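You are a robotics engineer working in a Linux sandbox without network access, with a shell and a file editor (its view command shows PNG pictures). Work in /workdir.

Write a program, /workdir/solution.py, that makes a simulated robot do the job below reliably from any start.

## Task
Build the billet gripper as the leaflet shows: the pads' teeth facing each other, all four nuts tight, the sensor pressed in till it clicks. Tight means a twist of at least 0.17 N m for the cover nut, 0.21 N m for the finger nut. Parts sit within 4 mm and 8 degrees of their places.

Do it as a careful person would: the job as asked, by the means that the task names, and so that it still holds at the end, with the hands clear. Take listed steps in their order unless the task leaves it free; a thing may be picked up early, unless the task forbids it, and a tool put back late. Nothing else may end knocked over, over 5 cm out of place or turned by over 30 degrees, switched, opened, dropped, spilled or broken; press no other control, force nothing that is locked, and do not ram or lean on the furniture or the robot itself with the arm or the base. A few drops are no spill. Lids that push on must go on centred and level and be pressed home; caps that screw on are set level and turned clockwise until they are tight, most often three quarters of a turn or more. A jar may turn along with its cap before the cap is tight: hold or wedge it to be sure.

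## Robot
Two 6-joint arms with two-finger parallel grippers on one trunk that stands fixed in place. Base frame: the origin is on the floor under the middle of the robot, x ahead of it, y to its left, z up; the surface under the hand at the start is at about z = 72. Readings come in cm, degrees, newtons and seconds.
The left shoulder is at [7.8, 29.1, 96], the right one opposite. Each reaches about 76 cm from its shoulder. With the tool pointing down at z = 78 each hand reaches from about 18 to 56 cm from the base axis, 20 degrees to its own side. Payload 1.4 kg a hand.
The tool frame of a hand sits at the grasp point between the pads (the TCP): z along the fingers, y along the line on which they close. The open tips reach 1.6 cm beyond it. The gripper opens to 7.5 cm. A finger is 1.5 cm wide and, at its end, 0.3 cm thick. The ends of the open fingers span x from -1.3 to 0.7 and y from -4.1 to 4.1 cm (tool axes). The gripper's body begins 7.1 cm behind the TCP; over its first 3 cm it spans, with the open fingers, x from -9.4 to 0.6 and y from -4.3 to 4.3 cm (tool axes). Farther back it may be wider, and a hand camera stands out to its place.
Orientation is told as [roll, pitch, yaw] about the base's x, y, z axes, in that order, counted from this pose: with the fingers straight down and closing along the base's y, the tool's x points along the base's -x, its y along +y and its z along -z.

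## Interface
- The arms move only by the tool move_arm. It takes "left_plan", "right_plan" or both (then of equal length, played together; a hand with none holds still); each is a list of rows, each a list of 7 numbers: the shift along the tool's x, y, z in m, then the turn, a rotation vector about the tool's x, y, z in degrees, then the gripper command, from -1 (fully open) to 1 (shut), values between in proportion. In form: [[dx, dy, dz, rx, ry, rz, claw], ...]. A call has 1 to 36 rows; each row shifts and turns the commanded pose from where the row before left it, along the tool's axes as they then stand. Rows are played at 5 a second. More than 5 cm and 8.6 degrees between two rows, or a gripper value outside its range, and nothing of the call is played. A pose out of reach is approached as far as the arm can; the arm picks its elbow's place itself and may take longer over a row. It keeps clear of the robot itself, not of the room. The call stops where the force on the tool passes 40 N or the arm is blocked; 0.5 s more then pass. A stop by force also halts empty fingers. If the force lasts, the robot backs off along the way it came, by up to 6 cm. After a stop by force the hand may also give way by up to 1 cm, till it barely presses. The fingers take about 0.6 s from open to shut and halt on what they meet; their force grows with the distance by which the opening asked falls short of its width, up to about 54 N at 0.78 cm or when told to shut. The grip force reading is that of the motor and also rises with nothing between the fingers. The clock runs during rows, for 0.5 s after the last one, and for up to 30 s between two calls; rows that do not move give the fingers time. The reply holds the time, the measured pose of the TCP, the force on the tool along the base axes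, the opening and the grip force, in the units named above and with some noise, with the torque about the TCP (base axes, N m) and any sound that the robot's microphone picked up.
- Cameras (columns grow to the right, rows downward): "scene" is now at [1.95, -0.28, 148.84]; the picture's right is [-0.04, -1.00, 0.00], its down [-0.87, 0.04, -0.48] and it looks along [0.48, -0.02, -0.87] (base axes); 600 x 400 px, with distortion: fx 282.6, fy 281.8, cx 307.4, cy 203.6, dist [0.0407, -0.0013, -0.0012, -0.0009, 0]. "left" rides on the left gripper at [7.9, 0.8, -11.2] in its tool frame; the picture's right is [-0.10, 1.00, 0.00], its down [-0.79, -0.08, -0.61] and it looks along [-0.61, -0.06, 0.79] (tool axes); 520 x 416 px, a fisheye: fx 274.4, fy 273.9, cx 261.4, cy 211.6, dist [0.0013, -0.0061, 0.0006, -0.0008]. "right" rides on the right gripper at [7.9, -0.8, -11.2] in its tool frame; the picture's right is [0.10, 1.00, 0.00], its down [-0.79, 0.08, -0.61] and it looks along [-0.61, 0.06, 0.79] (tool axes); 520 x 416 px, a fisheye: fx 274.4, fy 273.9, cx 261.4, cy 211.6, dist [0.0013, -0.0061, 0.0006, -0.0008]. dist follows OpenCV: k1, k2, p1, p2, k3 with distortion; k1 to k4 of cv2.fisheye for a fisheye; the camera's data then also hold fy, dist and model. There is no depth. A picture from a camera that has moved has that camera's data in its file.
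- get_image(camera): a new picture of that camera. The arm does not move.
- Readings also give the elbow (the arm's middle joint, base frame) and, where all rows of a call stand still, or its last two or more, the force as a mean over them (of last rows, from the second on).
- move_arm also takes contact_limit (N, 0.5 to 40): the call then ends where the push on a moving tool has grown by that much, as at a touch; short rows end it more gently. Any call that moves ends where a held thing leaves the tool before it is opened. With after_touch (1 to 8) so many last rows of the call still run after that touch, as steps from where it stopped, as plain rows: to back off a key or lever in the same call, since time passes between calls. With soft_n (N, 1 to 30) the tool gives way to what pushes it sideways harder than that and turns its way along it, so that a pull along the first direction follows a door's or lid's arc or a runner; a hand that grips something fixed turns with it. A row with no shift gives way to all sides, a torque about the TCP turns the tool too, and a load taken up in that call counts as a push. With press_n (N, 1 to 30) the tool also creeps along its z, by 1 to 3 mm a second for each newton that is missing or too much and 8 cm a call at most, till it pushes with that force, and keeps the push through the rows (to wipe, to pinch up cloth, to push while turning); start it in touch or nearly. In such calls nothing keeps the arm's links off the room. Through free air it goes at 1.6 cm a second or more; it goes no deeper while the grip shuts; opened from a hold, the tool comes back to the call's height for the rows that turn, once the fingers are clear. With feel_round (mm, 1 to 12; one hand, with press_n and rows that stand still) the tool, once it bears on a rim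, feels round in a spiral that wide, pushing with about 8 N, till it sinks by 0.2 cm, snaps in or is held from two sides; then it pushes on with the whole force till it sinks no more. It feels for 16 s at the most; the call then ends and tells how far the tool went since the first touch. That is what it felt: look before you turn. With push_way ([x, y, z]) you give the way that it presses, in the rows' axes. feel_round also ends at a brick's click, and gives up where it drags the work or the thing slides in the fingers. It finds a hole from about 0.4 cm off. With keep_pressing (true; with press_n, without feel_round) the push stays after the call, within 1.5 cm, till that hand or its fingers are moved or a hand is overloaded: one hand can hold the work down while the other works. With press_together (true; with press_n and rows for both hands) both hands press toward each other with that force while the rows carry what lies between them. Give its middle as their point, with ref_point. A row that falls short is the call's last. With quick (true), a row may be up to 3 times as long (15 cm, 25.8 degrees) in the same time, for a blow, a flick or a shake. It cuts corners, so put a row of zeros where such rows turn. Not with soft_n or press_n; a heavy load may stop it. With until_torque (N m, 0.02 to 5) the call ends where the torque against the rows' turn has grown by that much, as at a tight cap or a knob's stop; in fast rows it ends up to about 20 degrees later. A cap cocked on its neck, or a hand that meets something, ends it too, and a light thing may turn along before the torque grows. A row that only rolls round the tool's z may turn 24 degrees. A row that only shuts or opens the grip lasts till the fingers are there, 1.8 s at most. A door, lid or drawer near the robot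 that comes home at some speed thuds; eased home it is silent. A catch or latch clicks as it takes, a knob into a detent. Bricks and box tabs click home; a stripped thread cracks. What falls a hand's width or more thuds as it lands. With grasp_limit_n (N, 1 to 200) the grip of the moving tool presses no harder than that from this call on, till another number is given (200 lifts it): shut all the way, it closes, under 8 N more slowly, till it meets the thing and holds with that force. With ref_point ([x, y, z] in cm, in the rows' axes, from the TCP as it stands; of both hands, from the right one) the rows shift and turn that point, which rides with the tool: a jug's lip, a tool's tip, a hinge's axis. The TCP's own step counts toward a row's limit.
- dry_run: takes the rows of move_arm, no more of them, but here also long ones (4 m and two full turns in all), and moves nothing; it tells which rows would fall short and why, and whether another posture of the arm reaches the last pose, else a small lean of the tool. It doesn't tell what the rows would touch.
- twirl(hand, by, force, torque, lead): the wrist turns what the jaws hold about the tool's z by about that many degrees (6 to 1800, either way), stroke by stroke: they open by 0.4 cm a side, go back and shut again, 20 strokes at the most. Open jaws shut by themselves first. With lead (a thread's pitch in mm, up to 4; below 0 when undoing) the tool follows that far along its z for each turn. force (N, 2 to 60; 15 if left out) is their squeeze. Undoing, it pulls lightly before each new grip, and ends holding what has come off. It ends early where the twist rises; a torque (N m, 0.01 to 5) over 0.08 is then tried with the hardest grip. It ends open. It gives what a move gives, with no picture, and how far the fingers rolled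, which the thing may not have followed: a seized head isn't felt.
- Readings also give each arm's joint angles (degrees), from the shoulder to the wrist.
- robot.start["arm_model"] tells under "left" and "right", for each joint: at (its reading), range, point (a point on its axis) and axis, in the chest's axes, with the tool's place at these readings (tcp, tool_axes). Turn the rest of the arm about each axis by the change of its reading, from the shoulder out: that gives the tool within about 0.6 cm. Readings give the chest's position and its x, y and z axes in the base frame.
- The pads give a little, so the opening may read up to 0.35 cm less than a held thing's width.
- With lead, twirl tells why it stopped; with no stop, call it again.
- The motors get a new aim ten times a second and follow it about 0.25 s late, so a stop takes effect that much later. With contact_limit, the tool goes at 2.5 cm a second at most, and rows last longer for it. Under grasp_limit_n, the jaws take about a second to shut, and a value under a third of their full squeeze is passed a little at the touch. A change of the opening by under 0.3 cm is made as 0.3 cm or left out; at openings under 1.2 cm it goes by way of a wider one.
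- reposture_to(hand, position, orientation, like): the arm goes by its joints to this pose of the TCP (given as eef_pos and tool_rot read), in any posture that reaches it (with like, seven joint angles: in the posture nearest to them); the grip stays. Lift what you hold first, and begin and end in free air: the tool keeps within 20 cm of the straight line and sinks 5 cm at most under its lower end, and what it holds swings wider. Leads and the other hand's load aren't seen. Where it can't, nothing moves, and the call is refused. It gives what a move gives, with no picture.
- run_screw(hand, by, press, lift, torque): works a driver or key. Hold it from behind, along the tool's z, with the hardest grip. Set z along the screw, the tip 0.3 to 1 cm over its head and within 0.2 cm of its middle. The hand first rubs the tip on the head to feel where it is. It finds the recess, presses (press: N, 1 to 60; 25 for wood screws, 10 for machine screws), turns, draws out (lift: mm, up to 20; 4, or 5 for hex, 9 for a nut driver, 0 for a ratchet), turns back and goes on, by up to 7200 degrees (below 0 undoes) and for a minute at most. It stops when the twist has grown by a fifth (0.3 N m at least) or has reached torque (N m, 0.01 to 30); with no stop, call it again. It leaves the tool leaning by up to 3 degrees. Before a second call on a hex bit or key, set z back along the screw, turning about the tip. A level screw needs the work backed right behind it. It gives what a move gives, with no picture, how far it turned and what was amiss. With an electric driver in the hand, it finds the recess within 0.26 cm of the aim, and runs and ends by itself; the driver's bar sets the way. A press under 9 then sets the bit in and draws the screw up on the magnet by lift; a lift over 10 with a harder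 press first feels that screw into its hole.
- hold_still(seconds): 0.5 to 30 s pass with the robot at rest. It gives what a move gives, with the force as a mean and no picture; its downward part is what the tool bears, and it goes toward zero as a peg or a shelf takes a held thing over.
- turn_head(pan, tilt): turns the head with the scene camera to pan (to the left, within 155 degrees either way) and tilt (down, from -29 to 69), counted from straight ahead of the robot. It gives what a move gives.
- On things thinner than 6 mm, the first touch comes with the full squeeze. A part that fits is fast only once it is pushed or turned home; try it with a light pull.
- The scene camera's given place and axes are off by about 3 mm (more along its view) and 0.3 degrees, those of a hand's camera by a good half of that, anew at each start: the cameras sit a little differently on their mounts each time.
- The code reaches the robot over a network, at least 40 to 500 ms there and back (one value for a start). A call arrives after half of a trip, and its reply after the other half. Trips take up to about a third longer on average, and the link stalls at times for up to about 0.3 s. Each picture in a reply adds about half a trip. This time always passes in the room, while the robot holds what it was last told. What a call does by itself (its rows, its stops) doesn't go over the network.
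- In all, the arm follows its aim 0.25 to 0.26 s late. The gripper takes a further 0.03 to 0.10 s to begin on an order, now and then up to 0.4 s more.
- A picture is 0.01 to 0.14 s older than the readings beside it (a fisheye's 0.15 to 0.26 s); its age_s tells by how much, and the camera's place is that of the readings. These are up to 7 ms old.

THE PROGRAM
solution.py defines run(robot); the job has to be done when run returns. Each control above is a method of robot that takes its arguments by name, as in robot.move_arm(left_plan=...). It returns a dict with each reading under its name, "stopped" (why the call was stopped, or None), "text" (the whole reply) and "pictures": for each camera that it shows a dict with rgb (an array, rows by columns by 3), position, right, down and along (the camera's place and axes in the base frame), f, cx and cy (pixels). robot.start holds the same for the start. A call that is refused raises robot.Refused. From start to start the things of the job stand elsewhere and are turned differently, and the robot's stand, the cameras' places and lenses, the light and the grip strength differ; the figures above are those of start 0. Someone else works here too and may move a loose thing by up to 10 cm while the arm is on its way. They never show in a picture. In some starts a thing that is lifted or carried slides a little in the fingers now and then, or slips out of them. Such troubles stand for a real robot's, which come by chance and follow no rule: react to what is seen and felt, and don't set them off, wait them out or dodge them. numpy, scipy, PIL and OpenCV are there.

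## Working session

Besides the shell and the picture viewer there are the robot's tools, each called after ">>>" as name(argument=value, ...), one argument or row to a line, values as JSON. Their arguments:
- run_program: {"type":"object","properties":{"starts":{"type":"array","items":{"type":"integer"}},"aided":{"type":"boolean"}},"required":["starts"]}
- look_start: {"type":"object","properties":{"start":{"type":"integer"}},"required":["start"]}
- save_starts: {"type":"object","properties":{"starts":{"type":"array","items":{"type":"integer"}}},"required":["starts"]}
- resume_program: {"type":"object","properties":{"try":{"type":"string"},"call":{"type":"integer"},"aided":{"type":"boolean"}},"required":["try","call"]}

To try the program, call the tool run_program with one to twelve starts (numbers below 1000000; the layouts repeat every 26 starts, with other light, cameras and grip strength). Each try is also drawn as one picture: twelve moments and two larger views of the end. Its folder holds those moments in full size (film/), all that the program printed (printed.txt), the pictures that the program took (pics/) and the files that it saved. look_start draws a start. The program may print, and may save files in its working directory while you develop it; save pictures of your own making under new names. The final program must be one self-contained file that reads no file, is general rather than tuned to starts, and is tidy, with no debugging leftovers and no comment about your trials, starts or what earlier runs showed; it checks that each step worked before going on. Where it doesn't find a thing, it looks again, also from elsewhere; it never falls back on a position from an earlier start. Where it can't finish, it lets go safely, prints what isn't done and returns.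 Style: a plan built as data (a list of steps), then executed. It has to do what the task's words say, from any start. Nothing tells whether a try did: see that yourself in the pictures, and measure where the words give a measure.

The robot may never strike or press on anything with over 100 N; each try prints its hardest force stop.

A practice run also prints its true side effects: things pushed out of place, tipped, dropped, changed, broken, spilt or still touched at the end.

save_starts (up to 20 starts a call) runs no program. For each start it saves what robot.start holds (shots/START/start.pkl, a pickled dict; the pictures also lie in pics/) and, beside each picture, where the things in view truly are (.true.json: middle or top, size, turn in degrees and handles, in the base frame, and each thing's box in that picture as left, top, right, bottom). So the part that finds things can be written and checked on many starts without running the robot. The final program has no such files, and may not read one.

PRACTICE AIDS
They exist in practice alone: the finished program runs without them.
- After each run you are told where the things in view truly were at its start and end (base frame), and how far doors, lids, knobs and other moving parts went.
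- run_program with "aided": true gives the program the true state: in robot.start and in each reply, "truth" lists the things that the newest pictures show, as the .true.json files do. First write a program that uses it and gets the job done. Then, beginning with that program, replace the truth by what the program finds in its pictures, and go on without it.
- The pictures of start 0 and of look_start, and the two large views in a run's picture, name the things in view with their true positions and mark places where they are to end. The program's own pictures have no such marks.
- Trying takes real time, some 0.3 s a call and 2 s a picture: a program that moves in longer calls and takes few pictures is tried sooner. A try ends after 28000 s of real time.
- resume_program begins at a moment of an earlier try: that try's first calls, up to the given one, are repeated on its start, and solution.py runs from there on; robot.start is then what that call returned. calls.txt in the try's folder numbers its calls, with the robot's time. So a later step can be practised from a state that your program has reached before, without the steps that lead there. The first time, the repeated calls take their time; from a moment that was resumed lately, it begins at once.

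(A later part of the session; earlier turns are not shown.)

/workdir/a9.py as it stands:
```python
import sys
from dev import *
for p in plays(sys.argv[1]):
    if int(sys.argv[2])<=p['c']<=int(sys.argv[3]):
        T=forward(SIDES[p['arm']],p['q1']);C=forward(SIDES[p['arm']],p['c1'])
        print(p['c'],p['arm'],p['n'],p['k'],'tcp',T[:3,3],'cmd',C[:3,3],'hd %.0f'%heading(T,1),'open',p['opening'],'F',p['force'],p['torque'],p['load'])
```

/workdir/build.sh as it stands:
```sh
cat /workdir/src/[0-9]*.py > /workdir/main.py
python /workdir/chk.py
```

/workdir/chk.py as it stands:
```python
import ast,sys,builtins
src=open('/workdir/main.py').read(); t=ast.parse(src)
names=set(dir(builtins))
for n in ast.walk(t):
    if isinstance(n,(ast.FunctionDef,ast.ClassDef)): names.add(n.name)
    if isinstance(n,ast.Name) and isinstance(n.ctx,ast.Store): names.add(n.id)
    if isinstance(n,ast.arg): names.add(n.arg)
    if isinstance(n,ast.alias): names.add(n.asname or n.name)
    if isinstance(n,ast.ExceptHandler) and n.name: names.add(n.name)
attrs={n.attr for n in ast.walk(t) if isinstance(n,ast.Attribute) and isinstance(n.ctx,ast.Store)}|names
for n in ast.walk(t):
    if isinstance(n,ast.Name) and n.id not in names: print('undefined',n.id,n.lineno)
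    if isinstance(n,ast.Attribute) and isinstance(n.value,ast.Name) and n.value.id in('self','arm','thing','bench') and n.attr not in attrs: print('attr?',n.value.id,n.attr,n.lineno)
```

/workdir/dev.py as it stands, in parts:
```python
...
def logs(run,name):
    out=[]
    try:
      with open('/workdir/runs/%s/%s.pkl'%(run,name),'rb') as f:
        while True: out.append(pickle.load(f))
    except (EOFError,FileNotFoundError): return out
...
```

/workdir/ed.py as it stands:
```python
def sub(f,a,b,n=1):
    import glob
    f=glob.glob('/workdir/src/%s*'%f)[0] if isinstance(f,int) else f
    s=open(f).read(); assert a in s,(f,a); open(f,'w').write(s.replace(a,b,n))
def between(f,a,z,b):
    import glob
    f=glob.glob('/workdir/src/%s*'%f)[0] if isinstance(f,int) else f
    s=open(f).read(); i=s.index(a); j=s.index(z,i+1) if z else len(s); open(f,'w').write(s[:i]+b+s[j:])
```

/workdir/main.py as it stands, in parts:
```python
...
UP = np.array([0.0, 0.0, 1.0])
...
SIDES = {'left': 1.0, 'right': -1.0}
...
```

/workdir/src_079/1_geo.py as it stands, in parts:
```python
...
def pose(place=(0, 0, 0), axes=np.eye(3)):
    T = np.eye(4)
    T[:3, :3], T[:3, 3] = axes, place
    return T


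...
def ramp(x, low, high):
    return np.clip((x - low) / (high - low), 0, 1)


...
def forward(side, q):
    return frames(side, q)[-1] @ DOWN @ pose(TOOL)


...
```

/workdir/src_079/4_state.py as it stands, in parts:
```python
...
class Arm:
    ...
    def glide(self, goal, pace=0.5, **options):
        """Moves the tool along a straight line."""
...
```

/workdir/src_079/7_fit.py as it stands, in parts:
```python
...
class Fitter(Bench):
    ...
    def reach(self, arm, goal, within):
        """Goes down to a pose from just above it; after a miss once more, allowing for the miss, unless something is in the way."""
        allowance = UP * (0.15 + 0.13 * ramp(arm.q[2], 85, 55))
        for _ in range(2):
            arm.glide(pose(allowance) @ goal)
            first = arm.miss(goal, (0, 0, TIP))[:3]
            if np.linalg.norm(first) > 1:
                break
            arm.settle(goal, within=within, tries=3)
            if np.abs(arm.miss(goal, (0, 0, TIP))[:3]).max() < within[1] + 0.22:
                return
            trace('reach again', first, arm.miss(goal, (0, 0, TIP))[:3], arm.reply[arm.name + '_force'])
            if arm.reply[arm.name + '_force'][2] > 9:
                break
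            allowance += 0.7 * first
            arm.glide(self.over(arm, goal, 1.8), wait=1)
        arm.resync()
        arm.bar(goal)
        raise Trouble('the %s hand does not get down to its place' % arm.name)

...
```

>>> run_program(
  starts=[103,107,108,110,111,112,113,114,115,116],
  aided=true,
)

```text
start 103: the program ran to its end; ended at 2233 s after 1179 calls; force stops 0; side effects: none; picture: runs/079_start103/film.png
truly, at the start (base frame, cm): wedge piston middle [38.6, 6.0, 75.4], turned 137.0 degrees; cover plate middle [67.2, -5.5, 72.5], turned 70.0 degrees; jaw slider middle [35.0, -32.0, 74.8], turned 30.0 degrees; gripper finger middle [63.1, 15.2, 72.8], turned 105.0 degrees; toothed pad middle [46.8, 4.3, 72.8], turned -132.0 degrees; jaw slider middle [56.0, -19.0, 74.8], turned -13.0 degrees; gripper finger middle [49.9, 18.0, 72.8], turned 114.0 degrees; toothed pad middle [17.9, -34.0, 72.8], turned 92.0 degrees; cover nut middle [17.4, -23.4, 72.7], turned 163.0 degrees; finger nut middle [43.4, -27.4, 72.7], turned 13.0 degrees; cover nut middle [30.0, -8.4, 72.7], turned 72.0 degrees; finger nut middle [35.7, -5.1, 72.7], turned 39.0 degrees; jaw sensor middle [24.9, -12.1, 72.8], turned 150.0 degrees; leaflet middle [68.7, -29.6, 85.3], turned -135.0 degrees
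truly, at the end (base frame, cm): wedge piston middle [49.3, -8.4, 78.2], turned 122.0 degrees; cover plate middle [49.4, -8.3, 79.1], turned 45.0 degrees; jaw slider middle [46.6, -11.1, 79.4], turned 45.0 degrees; gripper finger middle [43.8, -8.3, 80.4], turned -135.0 degrees; toothed pad middle [46.6, -0.3, 80.9], turned -136.0 degrees; jaw slider middle [52.1, -5.5, 79.4], turned 44.0 degrees; gripper finger middle [49.4, -2.7, 80.4], turned -136.0 degrees; toothed pad middle [41.4, -5.4, 80.9], turned 43.0 degrees; cover nut middle [43.3, -14.4, 80.3], turned -130.0 degrees; finger nut middle [52.1, -5.5, 81.9], turned 54.0 degrees; cover nut middle [55.4, -2.3, 80.3], turned 43.0 degrees; finger nut middle [46.5, -11.0, 81.9], turned 85.0 degrees; jaw sensor middle [40.7, -11.2, 78.8], turned 63.0 degrees; short billet middle [10.8, -49.7, 73.6], turned 43.0 degrees; short billet middle [4.8, -55.7, 73.6], turned -137.0 degrees; short billet middle [1.6, -40.5, 73.6], turned -132.0 degrees

OFF:  | cpu 188 real 1463 MB 388

start 107: the program ran to its end; ended at 2257 s after 1244 calls; force stops 0; side effects: none; picture: runs/079_start107/film.png
truly, at the start (base frame, cm): wedge piston middle [45.3, 18.2, 75.4], turned 107.0 degrees; cover plate middle [57.9, 32.5, 72.5], turned -64.0 degrees; jaw slider middle [71.9, -1.2, 74.8], turned 99.0 degrees; gripper finger middle [37.8, 22.4, 72.8], turned -34.0 degrees; toothed pad middle [64.5, -33.0, 72.8], turned -13.0 degrees; jaw slider middle [70.6, -16.5, 74.8], turned 92.0 degrees; gripper finger middle [67.5, 13.3, 72.8], turned 31.0 degrees; toothed pad middle [55.2, -13.2, 72.8], turned 101.0 degrees; cover nut middle [38.1, 2.1, 72.7], turned 152.0 degrees; finger nut middle [34.1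, -21.4, 72.7], turned -177.0 degrees; cover nut middle [47.7, -17.5, 72.7], turned -34.0 degrees; finger nut middle [44.6, -26.3, 72.7], turned 42.0 degrees; jaw sensor middle [44.6, -2.0, 72.8], turned -144.0 degrees; short billet middle [44.8, -52.5, 73.6], turned -87.0 degrees; short billet middle [44.8, -61.0, 73.6], turned -94.0 degrees; short billet middle [57.8, -52.5, 73.6], turned 88.0 degrees
truly, at the end (base frame, cm): wedge piston middle [55.9, 4.0, 78.2], turned 92.0 degrees; cover plate middle [55.8, 3.9, 79.1], turned -90.0 degrees; jaw slider middle [55.8, 8.0, 79.4], turned 89.0 degrees; gripper finger middle [51.8, 8.0, 80.4], turned -91.0 degrees; toothed pad middle [48.1, 0.5, 80.9], turned 89.0 degrees; gripper finger middle [51.8, 0.0, 80.4], turned -91.0 degrees; toothed pad middle [48.1, 7.7, 80.9], turned -92.0 degrees; cover nut middle [55.8, 12.6, 80.3], turned 171.0 degrees; finger nut middle [55.7, 8.0, 81.9], turned -134.0 degrees; cover nut middle [55.8, -4.6, 80.3], turned -31.0 degrees; finger nut middle [55.7, 0.0, 81.9], turned 65.0 degrees; jaw sensor middle [51.7, -4.2, 78.8], turned 106.0 degrees; short billet middle [44.8, -52.5, 73.6], turned -87.0 degrees; short billet middle [44.8, -61.0, 73.6], turned -94.0 degrees; short billet middle [57.8, -52.5, 73.6], turned 88.0 degrees; short billet middle [57.8, -61.0, 73.6], turned -92.0 degrees

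OFF: left pad [-0.   0.2  0. ] | cpu 178 real 1487 MB 410

start 108: the program ran to its end; ended at 2505 s after 1354 calls; force stops 0; side effects: none; picture: runs/079_start108/film.png
truly, at the start (base frame, cm): wedge piston middle [55.6, 17.0, 75.4], turned 119.0 degrees; cover plate middle [46.5, 26.2, 72.5], turned -169.0 degrees; jaw slider middle [45.8, -26.8, 74.8], turned -134.0 degrees; gripper finger middle [66.8, 14.0, 72.8], turned -170.0 degrees; toothed pad middle [44.3, -10.5, 72.8], turned 154.0 degrees; jaw slider middle [43.1, -47.5, 74.8], turned -37.0 degrees; gripper finger middle [33.8, -9.3, 72.8], turned 7.0 degrees; toothed pad middle [71.8, -29.8, 72.8], turned -163.0 degrees; cover nut middle [39.3, -4.8, 72.7], turned 33.0 degrees; finger nut middle [33.1, -21.4, 72.7], turned -70.0 degrees; cover nut middle [54.3, -25.2, 72.7], turned 147.0 degrees; finger nut middle [67.0, -14.5, 72.7], turned -124.0 degrees; jaw sensor middle [39.0, -29.0, 72.8], turned 84.0 degrees
truly, at the end (base frame, cm): wedge piston middle [55.8, -6.0, 78.2], turned 103.0 degrees; cover plate middle [55.8, -6.1, 79.1], turned -90.0 degrees; jaw slider middle [55.8, -2.0, 79.4], turned -89.0 degrees; gripper finger middle [51.8, -10.0, 80.4], turned -91.0 degrees; toothed pad middle [48.1, -9.5, 80.9], turned 89.0 degrees; jaw slider middle [55.8, -10.0, 79.4], turned -91.0 degrees; gripper finger middle [51.8, -2.1, 80.4], turned -90.0 degrees; toothed pad middle [48.0, -2.5, 80.9], turned -92.0 degrees; cover nut middle [55.8, 2.6, 80.3], turned 40.0 degrees; finger nut middle [55.7, -2.0, 81.9], turned -70.0 degrees; cover nut middle [55.8, -14.6, 80.3], turned 161.0 degrees; finger nut middle [55.7, -10.0, 81.9], turned -134.0 degrees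; jaw sensor middle [51.7, -14.2, 78.8], turned 107.0 degrees; short billet middle [44.8, -62.5, 73.6], turned -87.0 degrees; short billet middle [44.8, -71.0, 73.6], turned -94.0 degrees; short billet middle [57.8, -62.5, 73.6], turned 88.0 degrees

OFF:  | cpu 175 real 1547 MB 389

start 110: the program ran to its end; ended at 2345 s after 1134 calls; force stops 1, the hardest at 40 N; side effects: none; picture: runs/079_start110/film.png
truly, at the start (base frame, cm): wedge piston middle [29.7, 28.1, 75.4], turned -68.0 degrees; cover plate middle [55.7, 34.0, 72.5], turned 0.0 degrees; jaw slider middle [64.3, 2.8, 74.8], turned 179.0 degrees; gripper finger middle [37.4, 46.5, 72.8], turned -103.0 degrees; toothed pad middle [57.2, -10.6, 72.8], turned 14.0 degrees; jaw slider middle [38.2, -23.3, 74.8], turned 104.0 degrees; gripper finger middle [40.0, 21.6, 72.8], turned 168.0 degrees; toothed pad middle [53.9, -17.3, 72.8], turned 80.0 degrees; cover nut middle [38.8, -13.4, 72.7], turned -64.0 degrees; finger nut middle [29.0, 16.9, 72.7], turned -70.0 degrees; cover nut middle [60.7, -26.9, 72.7], turned 1.0 degrees; finger nut middle [35.4, -5.3, 72.7], turned -33.0 degrees; jaw sensor middle [75.6, -15.6, 72.8], turned -17.0 degrees; short billet middle [39.8, -47.5, 73.6], turned -87.0 degrees; short billet middle [39.8, -56.0, 73.6], turned -94.0 degrees; short billet middle [52.8, -47.5, 73.6], turned 88.0 degrees
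truly, at the end (base frame, cm): wedge piston middle [50.8, 9.0, 78.2], turned -56.0 degrees; cover plate middle [50.9, 9.0, 79.1], turned -90.0 degrees; gripper finger middle [46.8, 13.1, 80.4], turned -91.0 degrees; toothed pad middle [43.1, 5.3, 80.9], turned 90.0 degrees; jaw slider middle [50.8, 13.1, 79.4], turned 89.0 degrees; gripper finger middle [46.8, 5.1, 80.4], turned -89.0 degrees; toothed pad middle [43.1, 12.7, 80.9], turned -92.0 degrees; cover nut middle [50.8, 17.6, 80.3], turned 3.0 degrees; finger nut middle [50.7, 5.2, 81.9], turned -33.0 degrees; cover nut middle [50.8, 0.4, 80.3], turned 34.0 degrees; finger nut middle [50.7, 13.1, 81.9], turned 41.0 degrees; jaw sensor middle [46.7, 0.8, 78.8], turned -101.0 degrees; short billet middle [39.8, -56.0, 73.6], turned -94.0 degrees; short billet middle [39.8, -47.5, 73.6], turned -87.0 degrees; short billet middle [52.8, -56.0, 73.6], turned -92.0 degrees; short billet middle [52.8, -47.5, 73.6], turned 88.0 degrees
Trouble: the left hand was stopped on its way: stopped in row 11 (left hand): the held thing left the tool; th
Trouble: the right hand does not get down to its place.
OFF: right slider [-0.1  8.1  0.1]; left finger nut [-0.2  0.1  0.1]; right finger nut [-0.2  0.2  0.1] | cpu 241 real 1564 MB 394

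start 111: the program ran to its end; ended at 2635 s after 1199 calls; force stops 0; side effects: none; picture: runs/079_start111/film.png
truly, at the start (base frame, cm): wedge piston middle [58.7, 17.6, 75.4], turned 70.0 degrees; cover plate middle [66.2, 28.8, 72.5], turned 7.0 degrees; jaw slider middle [28.7, -2.4, 74.8], turned -13.0 degrees; gripper finger middle [32.7, 32.0, 72.8], turned -15.0 degrees; toothed pad middle [64.1, -7.2, 72.8], turned -105.0 degrees; jaw slider middle [37.2, -30.6, 74.8], turned 157.0 degrees; gripper finger middle [39.1, -8.0, 72.8], turned 33.0 degrees; toothed pad middle [59.5, -18.4, 72.8], turned -101.0 degrees; cover nut middle [44.5, -16.7, 72.7], turned 113.0 degrees; finger nut middle [33.4, -37.0, 72.7], turned 146.0 degrees; cover nut middle [51.8, -16.9, 72.7], turned -15.0 degrees; finger nut middle [52.5, -28.8, 72.7], turned -169.0 degrees; jaw sensor middle [37.9, -23.3, 72.8], turned -143.0 degrees
truly, at the end (base frame, cm): wedge piston middle [50.7, -0.9, 78.2], turned -128.0 degrees; cover plate middle [50.8, -1.0, 79.1], turned -90.0 degrees; jaw slider middle [50.8, 3.0, 79.4], turned 90.0 degrees; gripper finger middle [46.8, 2.9, 80.4], turned -90.0 degrees; toothed pad middle [43.1, -4.6, 80.9], turned 89.0 degrees; jaw slider middle [50.8, -5.0, 79.4], turned 90.0 degrees; gripper finger middle [46.8, -5.0, 80.4], turned -91.0 degrees; toothed pad middle [43.1, 2.5, 80.9], turned -91.0 degrees; cover nut middle [50.8, 7.6, 80.3], turned 130.0 degrees; finger nut middle [50.7, -5.0, 81.9], turned -160.0 degrees; cover nut middle [50.8, -9.6, 80.3], turned 2.0 degrees; finger nut middle [50.7, 3.0, 81.9], turned -141.0 degrees; jaw sensor middle [46.7, -9.2, 78.8], turned 105.0 degrees; short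 billet middle [39.8, -57.5, 73.6], turned -87.0 degrees; short billet middle [39.8, -66.0, 73.6], turned -94.0 degrees; short billet middle [52.8, -57.5, 73.6], turned 88.0 degrees
Trouble: the left hand was stopped on its way: stopped in row 10 (left hand): the held thing left the tool; th
Trouble: the left hand was stopped: stopped in row 7 (left hand): the held thing left the tool; the commanded 
OFF:  | cpu 176 real 1525 MB 409

start 112: the program ran to its end; ended at 2008 s after 1110 calls; force stops 0; side effects: none; picture: runs/079_start112/film.png
truly, at the start (base frame, cm): wedge piston middle [44.9, 16.3, 75.4], turned -136.0 degrees; cover plate middle [60.7, 52.6, 72.5], turned -89.0 degrees; jaw slider middle [61.9, -15.4, 74.8], turned 58.0 degrees; gripper finger middle [50.7, 50.2, 72.8], turned 13.0 degrees; toothed pad middle [43.2, 0.3, 72.8], turned -119.0 degrees; jaw slider middle [62.6, -22.0, 74.8], turned -148.0 degrees; gripper finger middle [42.8, 34.2, 72.8], turned -165.0 degrees; toothed pad middle [55.3, -12.4, 72.8], turned 29.0 degrees; cover nut middle [68.2, -1.4, 72.7], turned -164.0 degrees; finger nut middle [36.4, -6.8, 72.7], turned 14.0 degrees; cover nut middle [66.6, 22.7, 72.7], turned 149.0 degrees; finger nut middle [46.3, -14.5, 72.7], turned -152.0 degrees; jaw sensor middle [37.6, -16.9, 72.8], turned 50.0 degrees; short billet middle [44.8, -42.5, 73.6], turned -87.0 degrees; short billet middle [44.8, -51.0, 73.6], turned -94.0 degrees; short billet middle [57.8, -42.5, 73.6], turned 88.0 degrees
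truly, at the end (base frame, cm): wedge piston middle [55.8, 13.9, 78.2], turned -130.0 degrees; cover plate middle [55.8, 14.0, 79.1], turned -90.0 degrees; gripper finger middle [51.8, 10.1, 80.4], turned -91.0 degrees; toothed pad middle [48.1, 17.7, 80.9], turned -92.0 degrees; jaw slider middle [55.8, 18.0, 79.4], turned -91.0 degrees; gripper finger middle [51.8, 18.1, 80.4], turned -91.0 degrees; toothed pad middle [48.2, 10.5, 80.9], turned 89.0 degrees; cover nut middle [55.8, 5.4, 80.3], turned -162.0 degrees; finger nut middle [55.7, 18.0, 81.9], turned 66.0 degrees; cover nut middle [55.8, 22.6, 80.3], turned 174.0 degrees; finger nut middle [55.7, 10.0, 81.9], turned -122.0 degrees; jaw sensor middle [51.7, 5.8, 78.8], turned 104.0 degrees; short billet middle [44.8, -51.0, 73.6], turned -94.0 degrees; short billet middle [44.8, -42.5, 73.6], turned -87.0 degrees; short billet middle [57.8, -51.0, 73.6], turned -92.0 degrees

OFF: right slider [0.  8.  0.1] | cpu 123 real 1286 MB 390

start 113: the program ran to its end; ended at 2218 s after 1221 calls; force stops 0; side effects: none; picture: runs/079_start113/film.png
truly, at the start (base frame, cm): wedge piston middle [46.3, 12.5, 75.4], turned -45.0 degrees; cover plate middle [50.4, 42.4, 72.5], turned 39.0 degrees; jaw slider middle [67.0, 10.4, 74.8], turned -88.0 degrees; gripper finger middle [65.9, 37.6, 72.8], turned 170.0 degrees; toothed pad middle [40.6, -12.5, 72.8], turned 139.0 degrees; jaw slider middle [67.2, -2.3, 74.8], turned -53.0 degrees; gripper finger middle [43.9, 22.7, 72.8], turned 33.0 degrees; toothed pad middle [36.6, -0.6, 72.8], turned -25.0 degrees; cover nut middle [37.4, -26.8, 72.7], turned -143.0 degrees; finger nut middle [45.6, -3.6, 72.7], turned 130.0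 degrees; cover nut middle [40.5, 9.0, 72.7], turned -101.0 degrees; finger nut middle [58.4, -22.6, 72.7], turned 84.0 degrees; jaw sensor middle [50.6, -20.2, 72.8], turned 29.0 degrees; short billet middle [44.8, -52.5, 73.6], turned -87.0 degrees; short billet middle [44.8, -61.0, 73.6], turned -94.0 degrees; short billet middle [57.8, -52.5, 73.6], turned 88.0 degrees
truly, at the end (base frame, cm): wedge piston middle [55.8, 4.0, 78.2], turned -52.0 degrees; cover plate middle [55.8, 4.0, 79.1], turned -90.0 degrees; jaw slider middle [55.8, 0.0, 79.4], turned -91.0 degrees; gripper finger middle [51.8, 0.0, 80.4], turned -91.0 degrees; toothed pad middle [48.2, 0.5, 80.9], turned 88.0 degrees; jaw slider middle [55.8, 7.9, 79.4], turned -91.0 degrees; gripper finger middle [51.8, 8.0, 80.4], turned -91.0 degrees; toothed pad middle [48.1, 7.7, 80.9], turned -92.0 degrees; cover nut middle [55.8, -4.6, 80.3], turned -128.0 degrees; finger nut middle [55.7, 7.9, 81.9], turned 123.0 degrees; cover nut middle [55.8, 12.6, 80.3], turned -80.0 degrees; finger nut middle [55.7, 0.0, 81.9], turned 103.0 degrees; jaw sensor middle [51.7, -4.2, 78.8], turned 103.0 degrees; short billet middle [44.8, -52.5, 73.6], turned -87.0 degrees; short billet middle [44.8, -61.0, 73.6], turned -94.0 degrees; short billet middle [57.8, -52.5, 73.6], turned 88.0 degrees

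OFF:  | cpu 153 real 1404 MB 377

start 114: the program ran to its end; ended at 1953 s after 935 calls; force stops 0; side effects: none; picture: runs/079_start114/film.png
truly, at the start (base frame, cm): wedge piston middle [60.6, -38.4, 75.4], turned 41.0 degrees; cover plate middle [74.1, -22.0, 72.5], turned -20.0 degrees; jaw slider middle [42.2, -60.9, 74.8], turned 66.0 degrees; gripper finger middle [57.6, -6.9, 72.8], turned 87.0 degrees; toothed pad middle [15.9, -49.2, 72.8], turned 105.0 degrees; jaw slider middle [29.4, -50.7, 74.8], turned -46.0 degrees; gripper finger middle [53.7, -20.4, 72.8], turned -122.0 degrees; toothed pad middle [55.5, -50.1, 72.8], turned -52.0 degrees; cover nut middle [37.9, -54.9, 72.7], turned -150.0 degrees; finger nut middle [33.4, -22.6, 72.7], turned 18.0 degrees; cover nut middle [30.8, -34.7, 72.7], turned 82.0 degrees; finger nut middle [6.9, -62.4, 72.7], turned 44.0 degrees; jaw sensor middle [50.5, -54.6, 72.8], turned 53.0 degrees
truly, at the end (base frame, cm): wedge piston middle [45.8, -40.1, 78.2], turned 34.0 degrees; cover plate middle [45.9, -40.2, 79.1], turned 45.0 degrees; jaw slider middle [48.5, -37.4, 79.4], turned 45.0 degrees; gripper finger middle [40.3, -40.1, 80.4], turned -136.0 degrees; toothed pad middle [38.0, -37.1, 80.9], turned 44.0 degrees; jaw slider middle [43.0, -42.9, 79.4], turned 44.0 degrees; gripper finger middle [45.8, -34.5, 80.4], turned -136.0 degrees; toothed pad middle [43.0, -32.2, 80.9], turned -137.0 degrees; cover nut middle [51.9, -34.1, 80.3], turned -64.0 degrees; finger nut middle [48.5, -37.3, 81.9], turned 61.0 degrees; cover nut middle [39.8, -46.2, 80.3], turned 132.0 degrees; finger nut middle [43.0, -42.9, 81.9], turned 177.0 degrees; jaw sensor middle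 [37.1, -43.0, 78.8], turned 58.0 degrees; short billet middle [-1.9, -72.3, 73.6], turned -132.0 degrees; short billet middle [7.3, -81.5, 73.6], turned 43.0 degrees

OFF: left slider [-0.2 -0.   0.1]; left finger nut [-0.2  0.1  0.1] | cpu 156 real 1325 MB 391

start 115: the program ran to its end; ended at 2102 s after 1088 calls; force stops 0; side effects: none; picture: runs/079_start115/film.png
truly, at the start (base frame, cm): wedge piston middle [36.9, -14.4, 75.4], turned -85.0 degrees; cover plate middle [64.2, 20.9, 72.5], turned 34.0 degrees; jaw slider middle [40.1, -21.3, 74.8], turned -37.0 degrees; gripper finger middle [44.1, 32.6, 72.8], turned 129.0 degrees; toothed pad middle [33.0, -1.4, 72.8], turned 18.0 degrees; jaw slider middle [49.7, -29.7, 74.8], turned 136.0 degrees; gripper finger middle [45.9, 18.1, 72.8], turned 129.0 degrees; toothed pad middle [41.6, -48.2, 72.8], turned -134.0 degrees; cover nut middle [40.3, 1.5, 72.7], turned 42.0 degrees; finger nut middle [40.7, -31.1, 72.7], turned -177.0 degrees; cover nut middle [33.9, -26.7, 72.7], turned 84.0 degrees; finger nut middle [58.9, -46.9, 72.7], turned -23.0 degrees; jaw sensor middle [32.6, -35.2, 72.8], turned 156.0 degrees
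truly, at the end (base frame, cm): wedge piston middle [50.8, -5.9, 78.2], turned -79.0 degrees; cover plate middle [50.8, -6.0, 79.1], turned -90.0 degrees; jaw slider middle [50.8, -2.0, 79.4], turned -91.0 degrees; gripper finger middle [46.8, -1.9, 80.4], turned -91.0 degrees; toothed pad middle [43.1, -9.5, 80.9], turned 89.0 degrees; gripper finger middle [46.8, -9.9, 80.4], turned -91.0 degrees; toothed pad middle [43.1, -2.3, 80.9], turned -92.0 degrees; cover nut middle [50.8, 2.6, 80.3], turned 55.0 degrees; finger nut middle [50.7, -2.0, 81.9], turned -138.0 degrees; cover nut middle [50.8, -14.6, 80.3], turned 140.0 degrees; finger nut middle [50.7, -10.0, 81.9], turned 37.0 degrees; jaw sensor middle [46.7, -14.2, 78.8], turned 105.0 degrees; short billet middle [39.8, -62.5, 73.6], turned -87.0 degrees; short billet middle [39.8, -71.0, 73.6], turned -94.0 degrees; short billet middle [52.8, -62.5, 73.6], turned 88.0 degrees; short billet middle [52.8, -71.0, 73.6], turned -92.0 degrees

OFF:  | cpu 133 real 1318 MB 393

start 116: the program ran to its end; ended at 2088 s after 1006 calls; force stops 0; side effects: none; picture: runs/079_start116/film.png
truly, at the start (base frame, cm): wedge piston middle [28.1, 20.4, 75.4], turned -90.0 degrees; cover plate middle [58.9, 36.3, 72.5], turned -118.0 degrees; jaw slider middle [30.2, -3.4, 74.8], turned 121.0 degrees; gripper finger middle [30.6, 35.5, 72.8], turned -143.0 degrees; toothed pad middle [34.9, 4.6, 72.8], turned -30.0 degrees; jaw slider middle [40.6, -33.2, 74.8], turned 178.0 degrees; gripper finger middle [42.4, 33.5, 72.8], turned 96.0 degrees; toothed pad middle [34.4, -16.1, 72.8], turned 20.0 degrees; cover nut middle [62.7, -1.3, 72.7], turned 81.0 degrees; finger nut middle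 [37.8, 13.8, 72.7], turned 166.0 degrees; cover nut middle [52.3, -16.7, 72.7], turned -122.0 degrees; finger nut middle [58.9, -11.1, 72.7], turned 164.0 degrees; jaw sensor middle [73.4, -26.0, 72.8], turned 46.0 degrees; short billet middle [39.8, -47.5, 73.6], turned -87.0 degrees; short billet middle [39.8, -56.0, 73.6], turned -94.0 degrees; short billet middle [52.8, -47.5, 73.6], turned 88.0 degrees
truly, at the end (base frame, cm): wedge piston middle [50.8, 9.0, 78.2], turned -65.0 degrees; cover plate middle [50.9, 9.0, 79.1], turned 90.0 degrees; jaw slider middle [50.8, 13.0, 79.4], turned -90.0 degrees; gripper finger middle [46.9, 13.0, 80.4], turned -91.0 degrees; toothed pad middle [43.1, 12.7, 80.9], turned -91.0 degrees; gripper finger middle [46.9, 5.0, 80.4], turned -91.0 degrees; toothed pad middle [43.2, 5.4, 80.9], turned 89.0 degrees; cover nut middle [50.8, 0.4, 80.3], turned 78.0 degrees; finger nut middle [50.7, 13.0, 81.9], turned -167.0 degrees; cover nut middle [50.8, 17.6, 80.3], turned -102.0 degrees; finger nut middle [50.7, 5.0, 81.9], turned -175.0 degrees; jaw sensor middle [46.7, 0.8, 78.8], turned 55.0 degrees; short billet middle [39.8, -56.0, 73.6], turned -94.0 degrees; short billet middle [39.8, -47.5, 73.6], turned -87.0 degrees; short billet middle [52.8, -56.0, 73.6], turned -92.0 degrees; short billet middle [52.8, -47.5, 73.6], turned 88.0 degrees

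OFF: right slider [-0.1  8.   0.1]; left finger nut [-0.2  0.   0.1]; right finger nut [-0.2 -0.   0.1] | cpu 137 real 1311 MB 365
```

```bash
cd /workdir; grep -n "Trouble\|shove\|behind\|force\|carry sensor\|carry slider\|reach again" runs/079_start110/log.txt | cut -c1-260 | head -40
```

```text
29:#98 carry slider left 2.86 final Grip(point=(0, 0, 3.05), across=0, width=2.1, cost=0, skew=0, short=0, endwise=False) 35.02 34.99
51:#147 carry slider left 7.1 relay Grip(point=(0, 0, 5.2), across=0, width=0.72, cost=2, skew=0, short=None, endwise=False) 44.99 45.0
54:#171 carry slider left 0.11 final Grip(point=(0, 0, 3.05), across=90, width=2.74, cost=0, skew=0, short=0, endwise=False) 20.05 20.0
116:Trouble: the left hand was stopped on its way: stopped in row 11 (left hand): the held thing left the tool; the commanded pose is now the measured one.
480:#1025 carry sensor right 23.3 relay Grip(point=(-0.35, -0.4, 2.55), across=0, width=5.0, cost=7.4, skew=24, short=None, endwise=True) 55.0 55.0
481:Trouble: the right hand does not get down to its place.
483:#1044 shove right [ 2.03 -1.7  -0.16] [-5.21  4.37  0.  ] 60.0
484:#1050 behind [0.05 0.02 0.27]
485:#1051 shoved [-0.86  0.71 -0.96] [6.0, -0.2, -1.8]
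486:#1057 carry sensor right 19.68 relay Grip(point=(0, 0, 3.3), across=0, width=1.42, cost=4.25, skew=-45, short=None, endwise=False) 54.0 54.0
487:   #1061 move_arm: ['stopped in row 2 (right hand): the force on the tool passed its limit at 40 N (the readings are from after the stop); the commanded pose is now the measured one']
490:#1077 carry sensor right 7.49 final Grip(point=(0, 0, 3.3), across=0, width=1.42, cost=0, skew=0, short=0, endwise=False) -29.0 65.0
```

```bash
cd /workdir; python a9.py 079_start110 1026 1068; sed -n 236,370p src/4_*; grep -n "^106[01]\|^1059" runs/079_start110/calls.txt | cut -c1-700
```

```text
1026 right 3 {'pace': 1.0, 'wait': 3} tcp [ 74.64 -15.66  76.09] cmd [ 74.27 -15.76  74.36] hd 97 open 7.47 F [-1.6, 0.1, 1.1] [0.0, 0.02, -0.05] None
1028 right 1 {'pace': 0.4, 'wait': 1} tcp [ 74.03 -15.84  73.53] cmd [ 73.8  -16.    72.55] hd 97 open 7.47 F [-2.1, -0.3, 0.9] [0.01, 0.0, 0.05] None
1029 right 1 {'pace': 0.4, 'wait': 1} tcp [ 74.26 -15.79  74.23] cmd [ 74.37 -15.89  74.64] hd 97 open 7.47 F [1.3, 0.0, -0.9] [0.01, -0.01, 0.07] None
1030 right 1 {'pace': 0.4, 'wait': 1} tcp [ 74.8  -15.74  75.87] cmd [ 74.82 -15.8   76.13] hd 97 open 7.47 F [4.8, 0.8, -2.7] [-0.01, 0.03, 0.03] None
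1032 right 2 {} tcp [ 75.45 -15.4   75.03] cmd [ 74.44 -15.53  72.59] hd 97 open 7.45 F [-1.9, -1.1, 3.4] [-0.01, -0.03, -0.02] None
1036 right 4 {'wait': 2} tcp [ 74.02 -15.67  77.01] cmd [ 74.75 -15.57  79.16] hd 97 open 7.47 F [-6.2, -1.3, -0.1] [0.04, -0.03, 0.0] None
1037 right 2 {'pace': 1.0, 'wait': 0} tcp [ 22.28 -53.33  99.19] cmd [ 21.94 -53.32  99.35] hd 34 open 7.47 F [3.6, -3.2, 1.2] [-0.03, -0.07, -0.05] None
1041 right 2 {'pace': 1.0, 'wait': 3} tcp [ 62.62 -17.63  85.79] cmd [ 63.2  -17.71  85.5 ] hd 99 open 7.47 F [-8.1, -1.9, -2.0] [0.02, 0.05, 0.01] None
1043 right 4 {'pace': 1.0, 'wait': 3} tcp [ 63.45 -18.09  86.44] cmd [ 63.49 -18.36  85.9 ] hd 99 open 7.47 F [-1.1, -1.9, 0.9] [0.03, 0.01, -0.02] None
1045 right 3 {'pace': 1.0, 'wait': 3} tcp [ 76.36 -18.12  75.12] cmd [ 76.39 -18.14  74.35] hd 150 open 0.0 F [-5.0, -1.4, 1.7] [-0.03, 0.03, -0.03] None
1047 right 1 {'pace': 0.4, 'wait': 1} tcp [ 76.47 -18.14  74.45] cmd [ 76.08 -18.19  73.18] hd 149 open 0.0 F [1.9, 0.3, 1.1] [-0.02, 0.06, -0.03] None
1048 right 1 {'pace': 0.4, 'wait': 1} tcp [ 76.41 -18.16  74.31] cmd [ 76.39 -18.14  74.01] hd 149 open 0.0 F [-4.4, -0.8, 1.8] [-0.01, -0.05, -0.02] None
1049 right 1 {'pace': 0.4, 'wait': 1} tcp [ 76.86 -18.1   75.31] cmd [ 76.72 -18.09  74.86] hd 149 open 0.0 F [-4.2, -0.7, 0.9] [-0.02, -0.06, 0.01] None
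1050 right 9 {} tcp [ 76.79 -18.08  72.81] cmd [ 76.44 -18.06  71.9 ] hd 150 open 0.0 F [-11.0, -0.9, 3.2] [-0.01, -0.08, 0.0] None
1051 right 16 {'wait': 2} tcp [ 72.39 -14.17  74.03] cmd [ 71.81 -13.36  74.12] hd 148 open 0.0 F [6.0, -0.2, -1.8] [-0.03, 0.0, 0.03] None
1052 right 2 {} tcp [ 72.4  -14.31  73.98] cmd [ 71.95 -13.87  73.58] hd 148 open 0.0 F [-6.6, -1.5, 2.6] [-0.07, -0.12, -0.08] None
1053 right 4 {'wait': 2} tcp [ 72.5  -14.36  77.85] cmd [ 72.45 -14.35  78.79] hd 148 open 0.0 F [5.1, 2.1, -3.0] [0.03, -0.09, -0.01] None
1054 right 3 {'pace': 1.0, 'wait': 3} tcp [ 61.22 -18.01  86.91] cmd [ 61.42 -18.22  87.93] hd 108 open 7.47 F [4.4, 1.2, -1.1] [0.03, 0.01, 0.01] None
1056 right 4 {'pace': 1.0, 'wait': 3} tcp [ 60.79 -15.73  86.77] cmd [ 60.83 -15.64  86.55] hd 99 open 7.47 F [-2.8, -0.7, -0.5] [-0.01, 0.0, 0.04] None
1058 right 2 {'pace': 1.0, 'wait': 3} tcp [ 72.35 -14.25  75.16] cmd [ 72.   -14.32  74.17] hd 111 open 5.98 F [-0.5, -0.4, 1.7] [0.01, 0.04, 0.01] None
1063 right 2 {} tcp [ 72.16 -14.45  73.29] cmd [ 72.15 -14.44  73.27] hd 110 open 5.98 F [-1.6, -0.3, -0.5] [0.0, 0.02, 0.0] None
1064 right 1 {'pace': 0.4, 'wait': 1} tcp [ 72.41 -14.12  73.39] cmd [ 72.29 -14.02  73.08] hd 110 open 5.98 F [2.9, 0.3, -0.9] [-0.04, 0.02, -0.01] None
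1065 right 1 {'pace': 0.4, 'wait': 1} tcp [ 72.33 -14.13  73.25] cmd [ 71.98 -14.03  72.81] hd 110 open 5.98 F [-1.4, 0.2, 0.2] [-0.03, -0.05, -0.02] None
1066 right 0 {'wait': 2, 'grasp_limit_n': 200} tcp [ 72.37 -14.2   73.25] cmd [ 71.98 -14.03  72.81] hd 111 open 1.24 F [1.5, 0.5, -0.8] [-0.07, -0.05, -0.05] None
1067 right 3 {'wait': 2} tcp [ 72.43 -14.33  75.65] cmd [ 72.55 -14.25  76.8 ] hd 110 open 1.24 F [6.8, 1.3, -1.8] [0.04, -0.06, 0.02] sensor
        self.barred.append(self.reading_for(T))

    def resync(self):
        """Makes the command known again after the robot has changed it, by setting it to the reading."""
        asked = self.q
        try:
            self.note(self.robot.reposture_to(hand=self.name, position=list(self.reply[self.name + '_eef_pos']),
                                              orientation=list(self.reply[self.name + '_tool_rot'])))
            self.command = asked
        except self.robot.Refused:
            pass

    def rows(self, poses):
        return [[*map(float, untwist(inverse(a) @ b) / [100, 100, 100, RAD, RAD, RAD]), self.claw] for a, b in zip(poses, poses[1:])]

    def gets_past(self, corners):
        """Whether the robot would let this arm go through these true joint angles, for all the other arm."""
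        corners = np.array([self.command] + [q - self.error(q) for q in corners])
        along = np.r_[0, np.cumsum(np.abs(np.diff(corners, axis=0)) @ [3, 3, 2, 1, 1, 1] + 1)]
        way = np.array([np.interp(np.linspace(0, along[-1], 37), along, angles) for angles in corners.T]).T
        return 'other arm' not in self.robot.dry_run(**{self.name + '_plan': self.rows(forward(self.side, way))})['text']

    def play(self, *commands, pace=1.0, wait=0, **options):
        """Moves through joint commands in a straight line from each to the next; tells why it stopped, if it did."""
        poses = [forward(self.side, self.command)]
        for command in commands:
            command = np.clip(command, LOWEST, HIGHEST)
            change = command - self.command
            steps = 1
            while True:
                stretch = [forward(self.side, self.command + change * k / steps) for k in range(steps + 1)]
                worst = max(max(np.divide(gap(a, b), (4.5, 8.0))) for a, b in zip(stretch, stretch[1:])) / pace
                if worst <= 1:
                    break
                steps = int(steps * worst) + 1
            poses += stretch[1:]
            self.command, last = command, change / steps
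        if commands and wait > 1:
            poses[-1:-1] = [forward(self.side, self.command - last * k) for k in (0.45, 0.15)]
        poses += poses[-1:] * wait
        rows = self.rows(poses)
        for first in range(0, len(rows), 36):
            self.note(self.robot.move_arm(**{self.name + '_plan': rows[first:first + 36]}, **options))
            if self.reply['stopped']:
                why = self.reply['stopped']
                for arm in self.knowledge.arms:
                    arm.command = arm.q
                    arm.resync()
                return why
        return None

    def strain(self, q, force, point):
        """How far the joints give under a force, in N, on a point of the tool."""
        return jacobian(self.side, q, point)[:3].T @ force / (100 * RAD * STIFFNESS)

    def push(self, force, point=(0, 0, TIP)):
        """Leans with a point of the tool on what it touches."""
        self.play(self.q + self.trail(self.q, 0) + self.strain(self.q, force, point), pace=0.3, wait=2)

    def twist(self):
        """The clockwise torque about the vertical that the tool applies: from the joints' give and from the motors."""
        J = jacobian(self.side, self.q, (0, 0, TIP)) / RAD
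        J[:3] /= 100
        lag = self.command - self.q
        lag[3:] -= np.clip(lag, -FRICTION, FRICTION)[3:]
        noise, usual = np.diag((STIFFNESS * [0.3, 0.5, 0.8, 0.5, 0.3, 0.15]) ** 2), np.diag([9, 9, 9, 0.25, 0.25, 1])
        wrench = usual @ J @ np.linalg.solve(J.T @ usual @ J + noise, STIFFNESS * lag)
        return (self.reply[self.name + '_torque'][2] - wrench[5]) / 2

    def trail(self, q, way):
        """How far the command has to be ahead of the joints to move them one way or the other."""
        load = np.zeros(6)
        if self.load is not None:
            load = self.strain(q, -UP * self.load.kind.weight, apply(self.load.pose, self.load.kind.middle))
        return way * (FRICTION + GEAR_LOSS * np.abs(gravity_load(self.side, q) / STIFFNESS + load)) - load

    def follow(self, *readings, **options):
        """Moves the joints through these readings, taking up their friction before each leg."""
        commands, start = [self.command], self.q
        for goal in readings:
            way = np.clip((goal - start) / 0.3, -1, 1)
            taut = start + self.trail(start, way)
            if np.abs(taut - commands[-1]).max() > 0.35 and np.abs(goal - start).max() < 15:
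                commands.append(taut)
            commands.append(goal + self.trail(goal, way))
            start = goal
        return self.play(*commands[1:], **options)

    def open_to(self, opening):
        """Sets the jaws' opening for the moves that follow."""
        self.claw = float(np.clip(1 - 2 * opening / WIDEST, -1, 1))

    def set_jaws(self, opening, grasp_limit_n=200):
        self.open_to(opening)
        return self.play(wait=2, grasp_limit_n=grasp_limit_n)

    def miss(self, goal, point):
        """The shift of a point of the tool, and the turn, that are still needed to reach a tool pose."""
        tool = self.tool()
        return np.r_[apply(goal, point) - apply(tool, point), untwist(goal @ inverse(tool))[3:]]

    def nudge(self, change):
        """Turns some joints a little, and leaves the commands of the others as they are."""
        way = np.sign(change)
        lag = way * np.maximum(way * self.trail(self.q, 0.8 * way), way * (self.command - self.q))
        return self.play(np.where(way, self.q + change + lag, self.command), pace=0.4, wait=1)

    def settle(self, goal, point=(0, 0, TIP), within=(0.08, 0.12, 1.0), tries=5):
        """Brings a point of the tool to its place, leaving a joint alone where its jerk would do more harm than good."""
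        scale = np.array([within[0], within[0], within[1], *[within[2] * RAD] * 3])
        jerk = np.array([0.12, 0.15 + 0.25 * ramp(self.q[2], 75, 40), 0.2, 0.15, 0.12, 0.12])
        for _ in range(tries):
            miss = self.miss(goal, point) / scale
            J = jacobian(self.side, self.true_joints(), point) / scale[:, None]
            options = [(miss @ miss, np.zeros(6))]
            for used in ([3], [4], [3, 4], [3, 4, 5], [2, 3, 4], [1, 3, 4], [1, 3, 4, 5], [0, 1, 3, 4, 5], [1, 2, 3, 4, 5], range(6)):
                change = np.zeros(6)
                change[used] = np.linalg.lstsq(J[:, used], miss, rcond=None)[0]
                change *= np.linalg.norm(J * change, axis=0) > 0.4
                options.append((np.sum((miss - J @ change) ** 2) + np.sum((J * jerk * (change != 0)) ** 2), change))
            change = min(options, key=lambda option: option[0])[1]
            if np.abs(miss).max() < 1 or not change.any() or self.nudge(change):
                return

    def glide(self, goal, pace=0.5, **options):
        """Moves the tool along a straight line."""
        start = self.tool()
        way = np.r_[goal[:3, 3] - start[:3, 3], untwist(inverse(start) @ goal)[3:]]
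        steps = 1 + int(max(np.divide(gap(start, goal), (4.0, 7.0))) / pace)
        readings = [self.reading_for(pose(way[:3] * k) @ start @ twist(np.r_[0, 0, 0, way[3:] * k]))
                    for k in np.arange(1, steps + 1) / steps]
        if not np.isfinite(readings).all():
            raise Trouble('a straight move is out of reach')
        return self.follow(*readings, **options)

1059:1059 2195.6 s get_image
1060:1060 2196.2 s get_image
1061:1061 2197.7 s move_arm
```

```bash
cd /workdir; python - <<'EOF'
from dev import *
for p in logs('079_start110','play'):
    if p['c'] in (1028,1032,1058,1063): print(p['c'],p['q0'],p['c0']-p['q0'],p['q1'],p['n'])
import glob
Q=[]
for r in glob.glob('runs/07[6-9]_start*'):
    for f in logs(r[5:],'follow'):
        if f['by']=='glide/reach' and f['k'].get('wait') is None: Q.append((f['q'][2],(forward(SIDES[f['arm']],f['q'])[2,3]-forward(SIDES[f['arm']],f['b'])[2,3]),r[9:],f['c']))
q=np.array([x[:2] for x in Q])
for lo,hi in ((0,40),(40,50),(50,60),(60,75),(75,90),(90,180)):
    s=q[(q[:,0]>=lo)&(q[:,0]<hi),1]
    if len(s): print(lo,hi,len(s),np.percentile(s,[0,5,50,95,100]))
EOF
```

```text
1028 [11.46 85.65 27.93 12.24 90.27  6.46] [-0.03  2.45 -1.95  0.82  0.    0.24] [11.46 87.08 30.15  9.74 90.49  6.51] 1
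1032 [11.42 89.33 20.53 16.5  90.48  6.51] [ 0.01 -1.22  2.03 -0.99  0.3   0.19] [11.57 91.9  18.88 13.06 90.56  6.95] 2
1058 [14.73 55.34 50.82 45.17 91.93  5.72] [ 0.22  0.3  -0.07 -0.2   0.53  0.24] [11.5  79.47 41.54  7.07 81.11 -4.75] 2
1063 [11.5  79.47 41.54  7.07 81.11 -4.75] [-0.01  0.49  0.92 -0.75 -0.11 -0.2 ] [11.71 81.55 41.24  5.81 82.84 -3.55] 2
0 40 19 [-0.46 -0.39 -0.21  0.34  1.14]
40 50 84 [-0.87 -0.46 -0.17  0.33  0.61]
50 60 165 [-0.75 -0.4  -0.16  0.29  0.61]
60 75 146 [-0.49 -0.36 -0.15  0.03  0.17]
75 90 99 [-0.42 -0.27 -0.11  0.01  0.06]
90 180 378 [-0.39 -0.24 -0.07  0.08  0.19]
```

```bash
cd /workdir; cat > e1.py <<'EOF'
from ed import *
sub(7,"""        allowance = UP * (0.15 + 0.13 * ramp(arm.q[2], 85, 55))
        for _ in range(2):
            arm.glide(pose(allowance) @ goal)
""","""        allowance, pace = UP * (0.15 + 0.13 * ramp(arm.q[2], 85, 55)), 0.5 - 0.38 * ramp(arm.q[2], 70, 55)
        for _ in range(2):
            arm.glide(pose(allowance) @ goal, pace)
""")
EOF
python e1.py; sh build.sh; rm -rf src_080; cp -r src src_080
```

```text
(no output)
```

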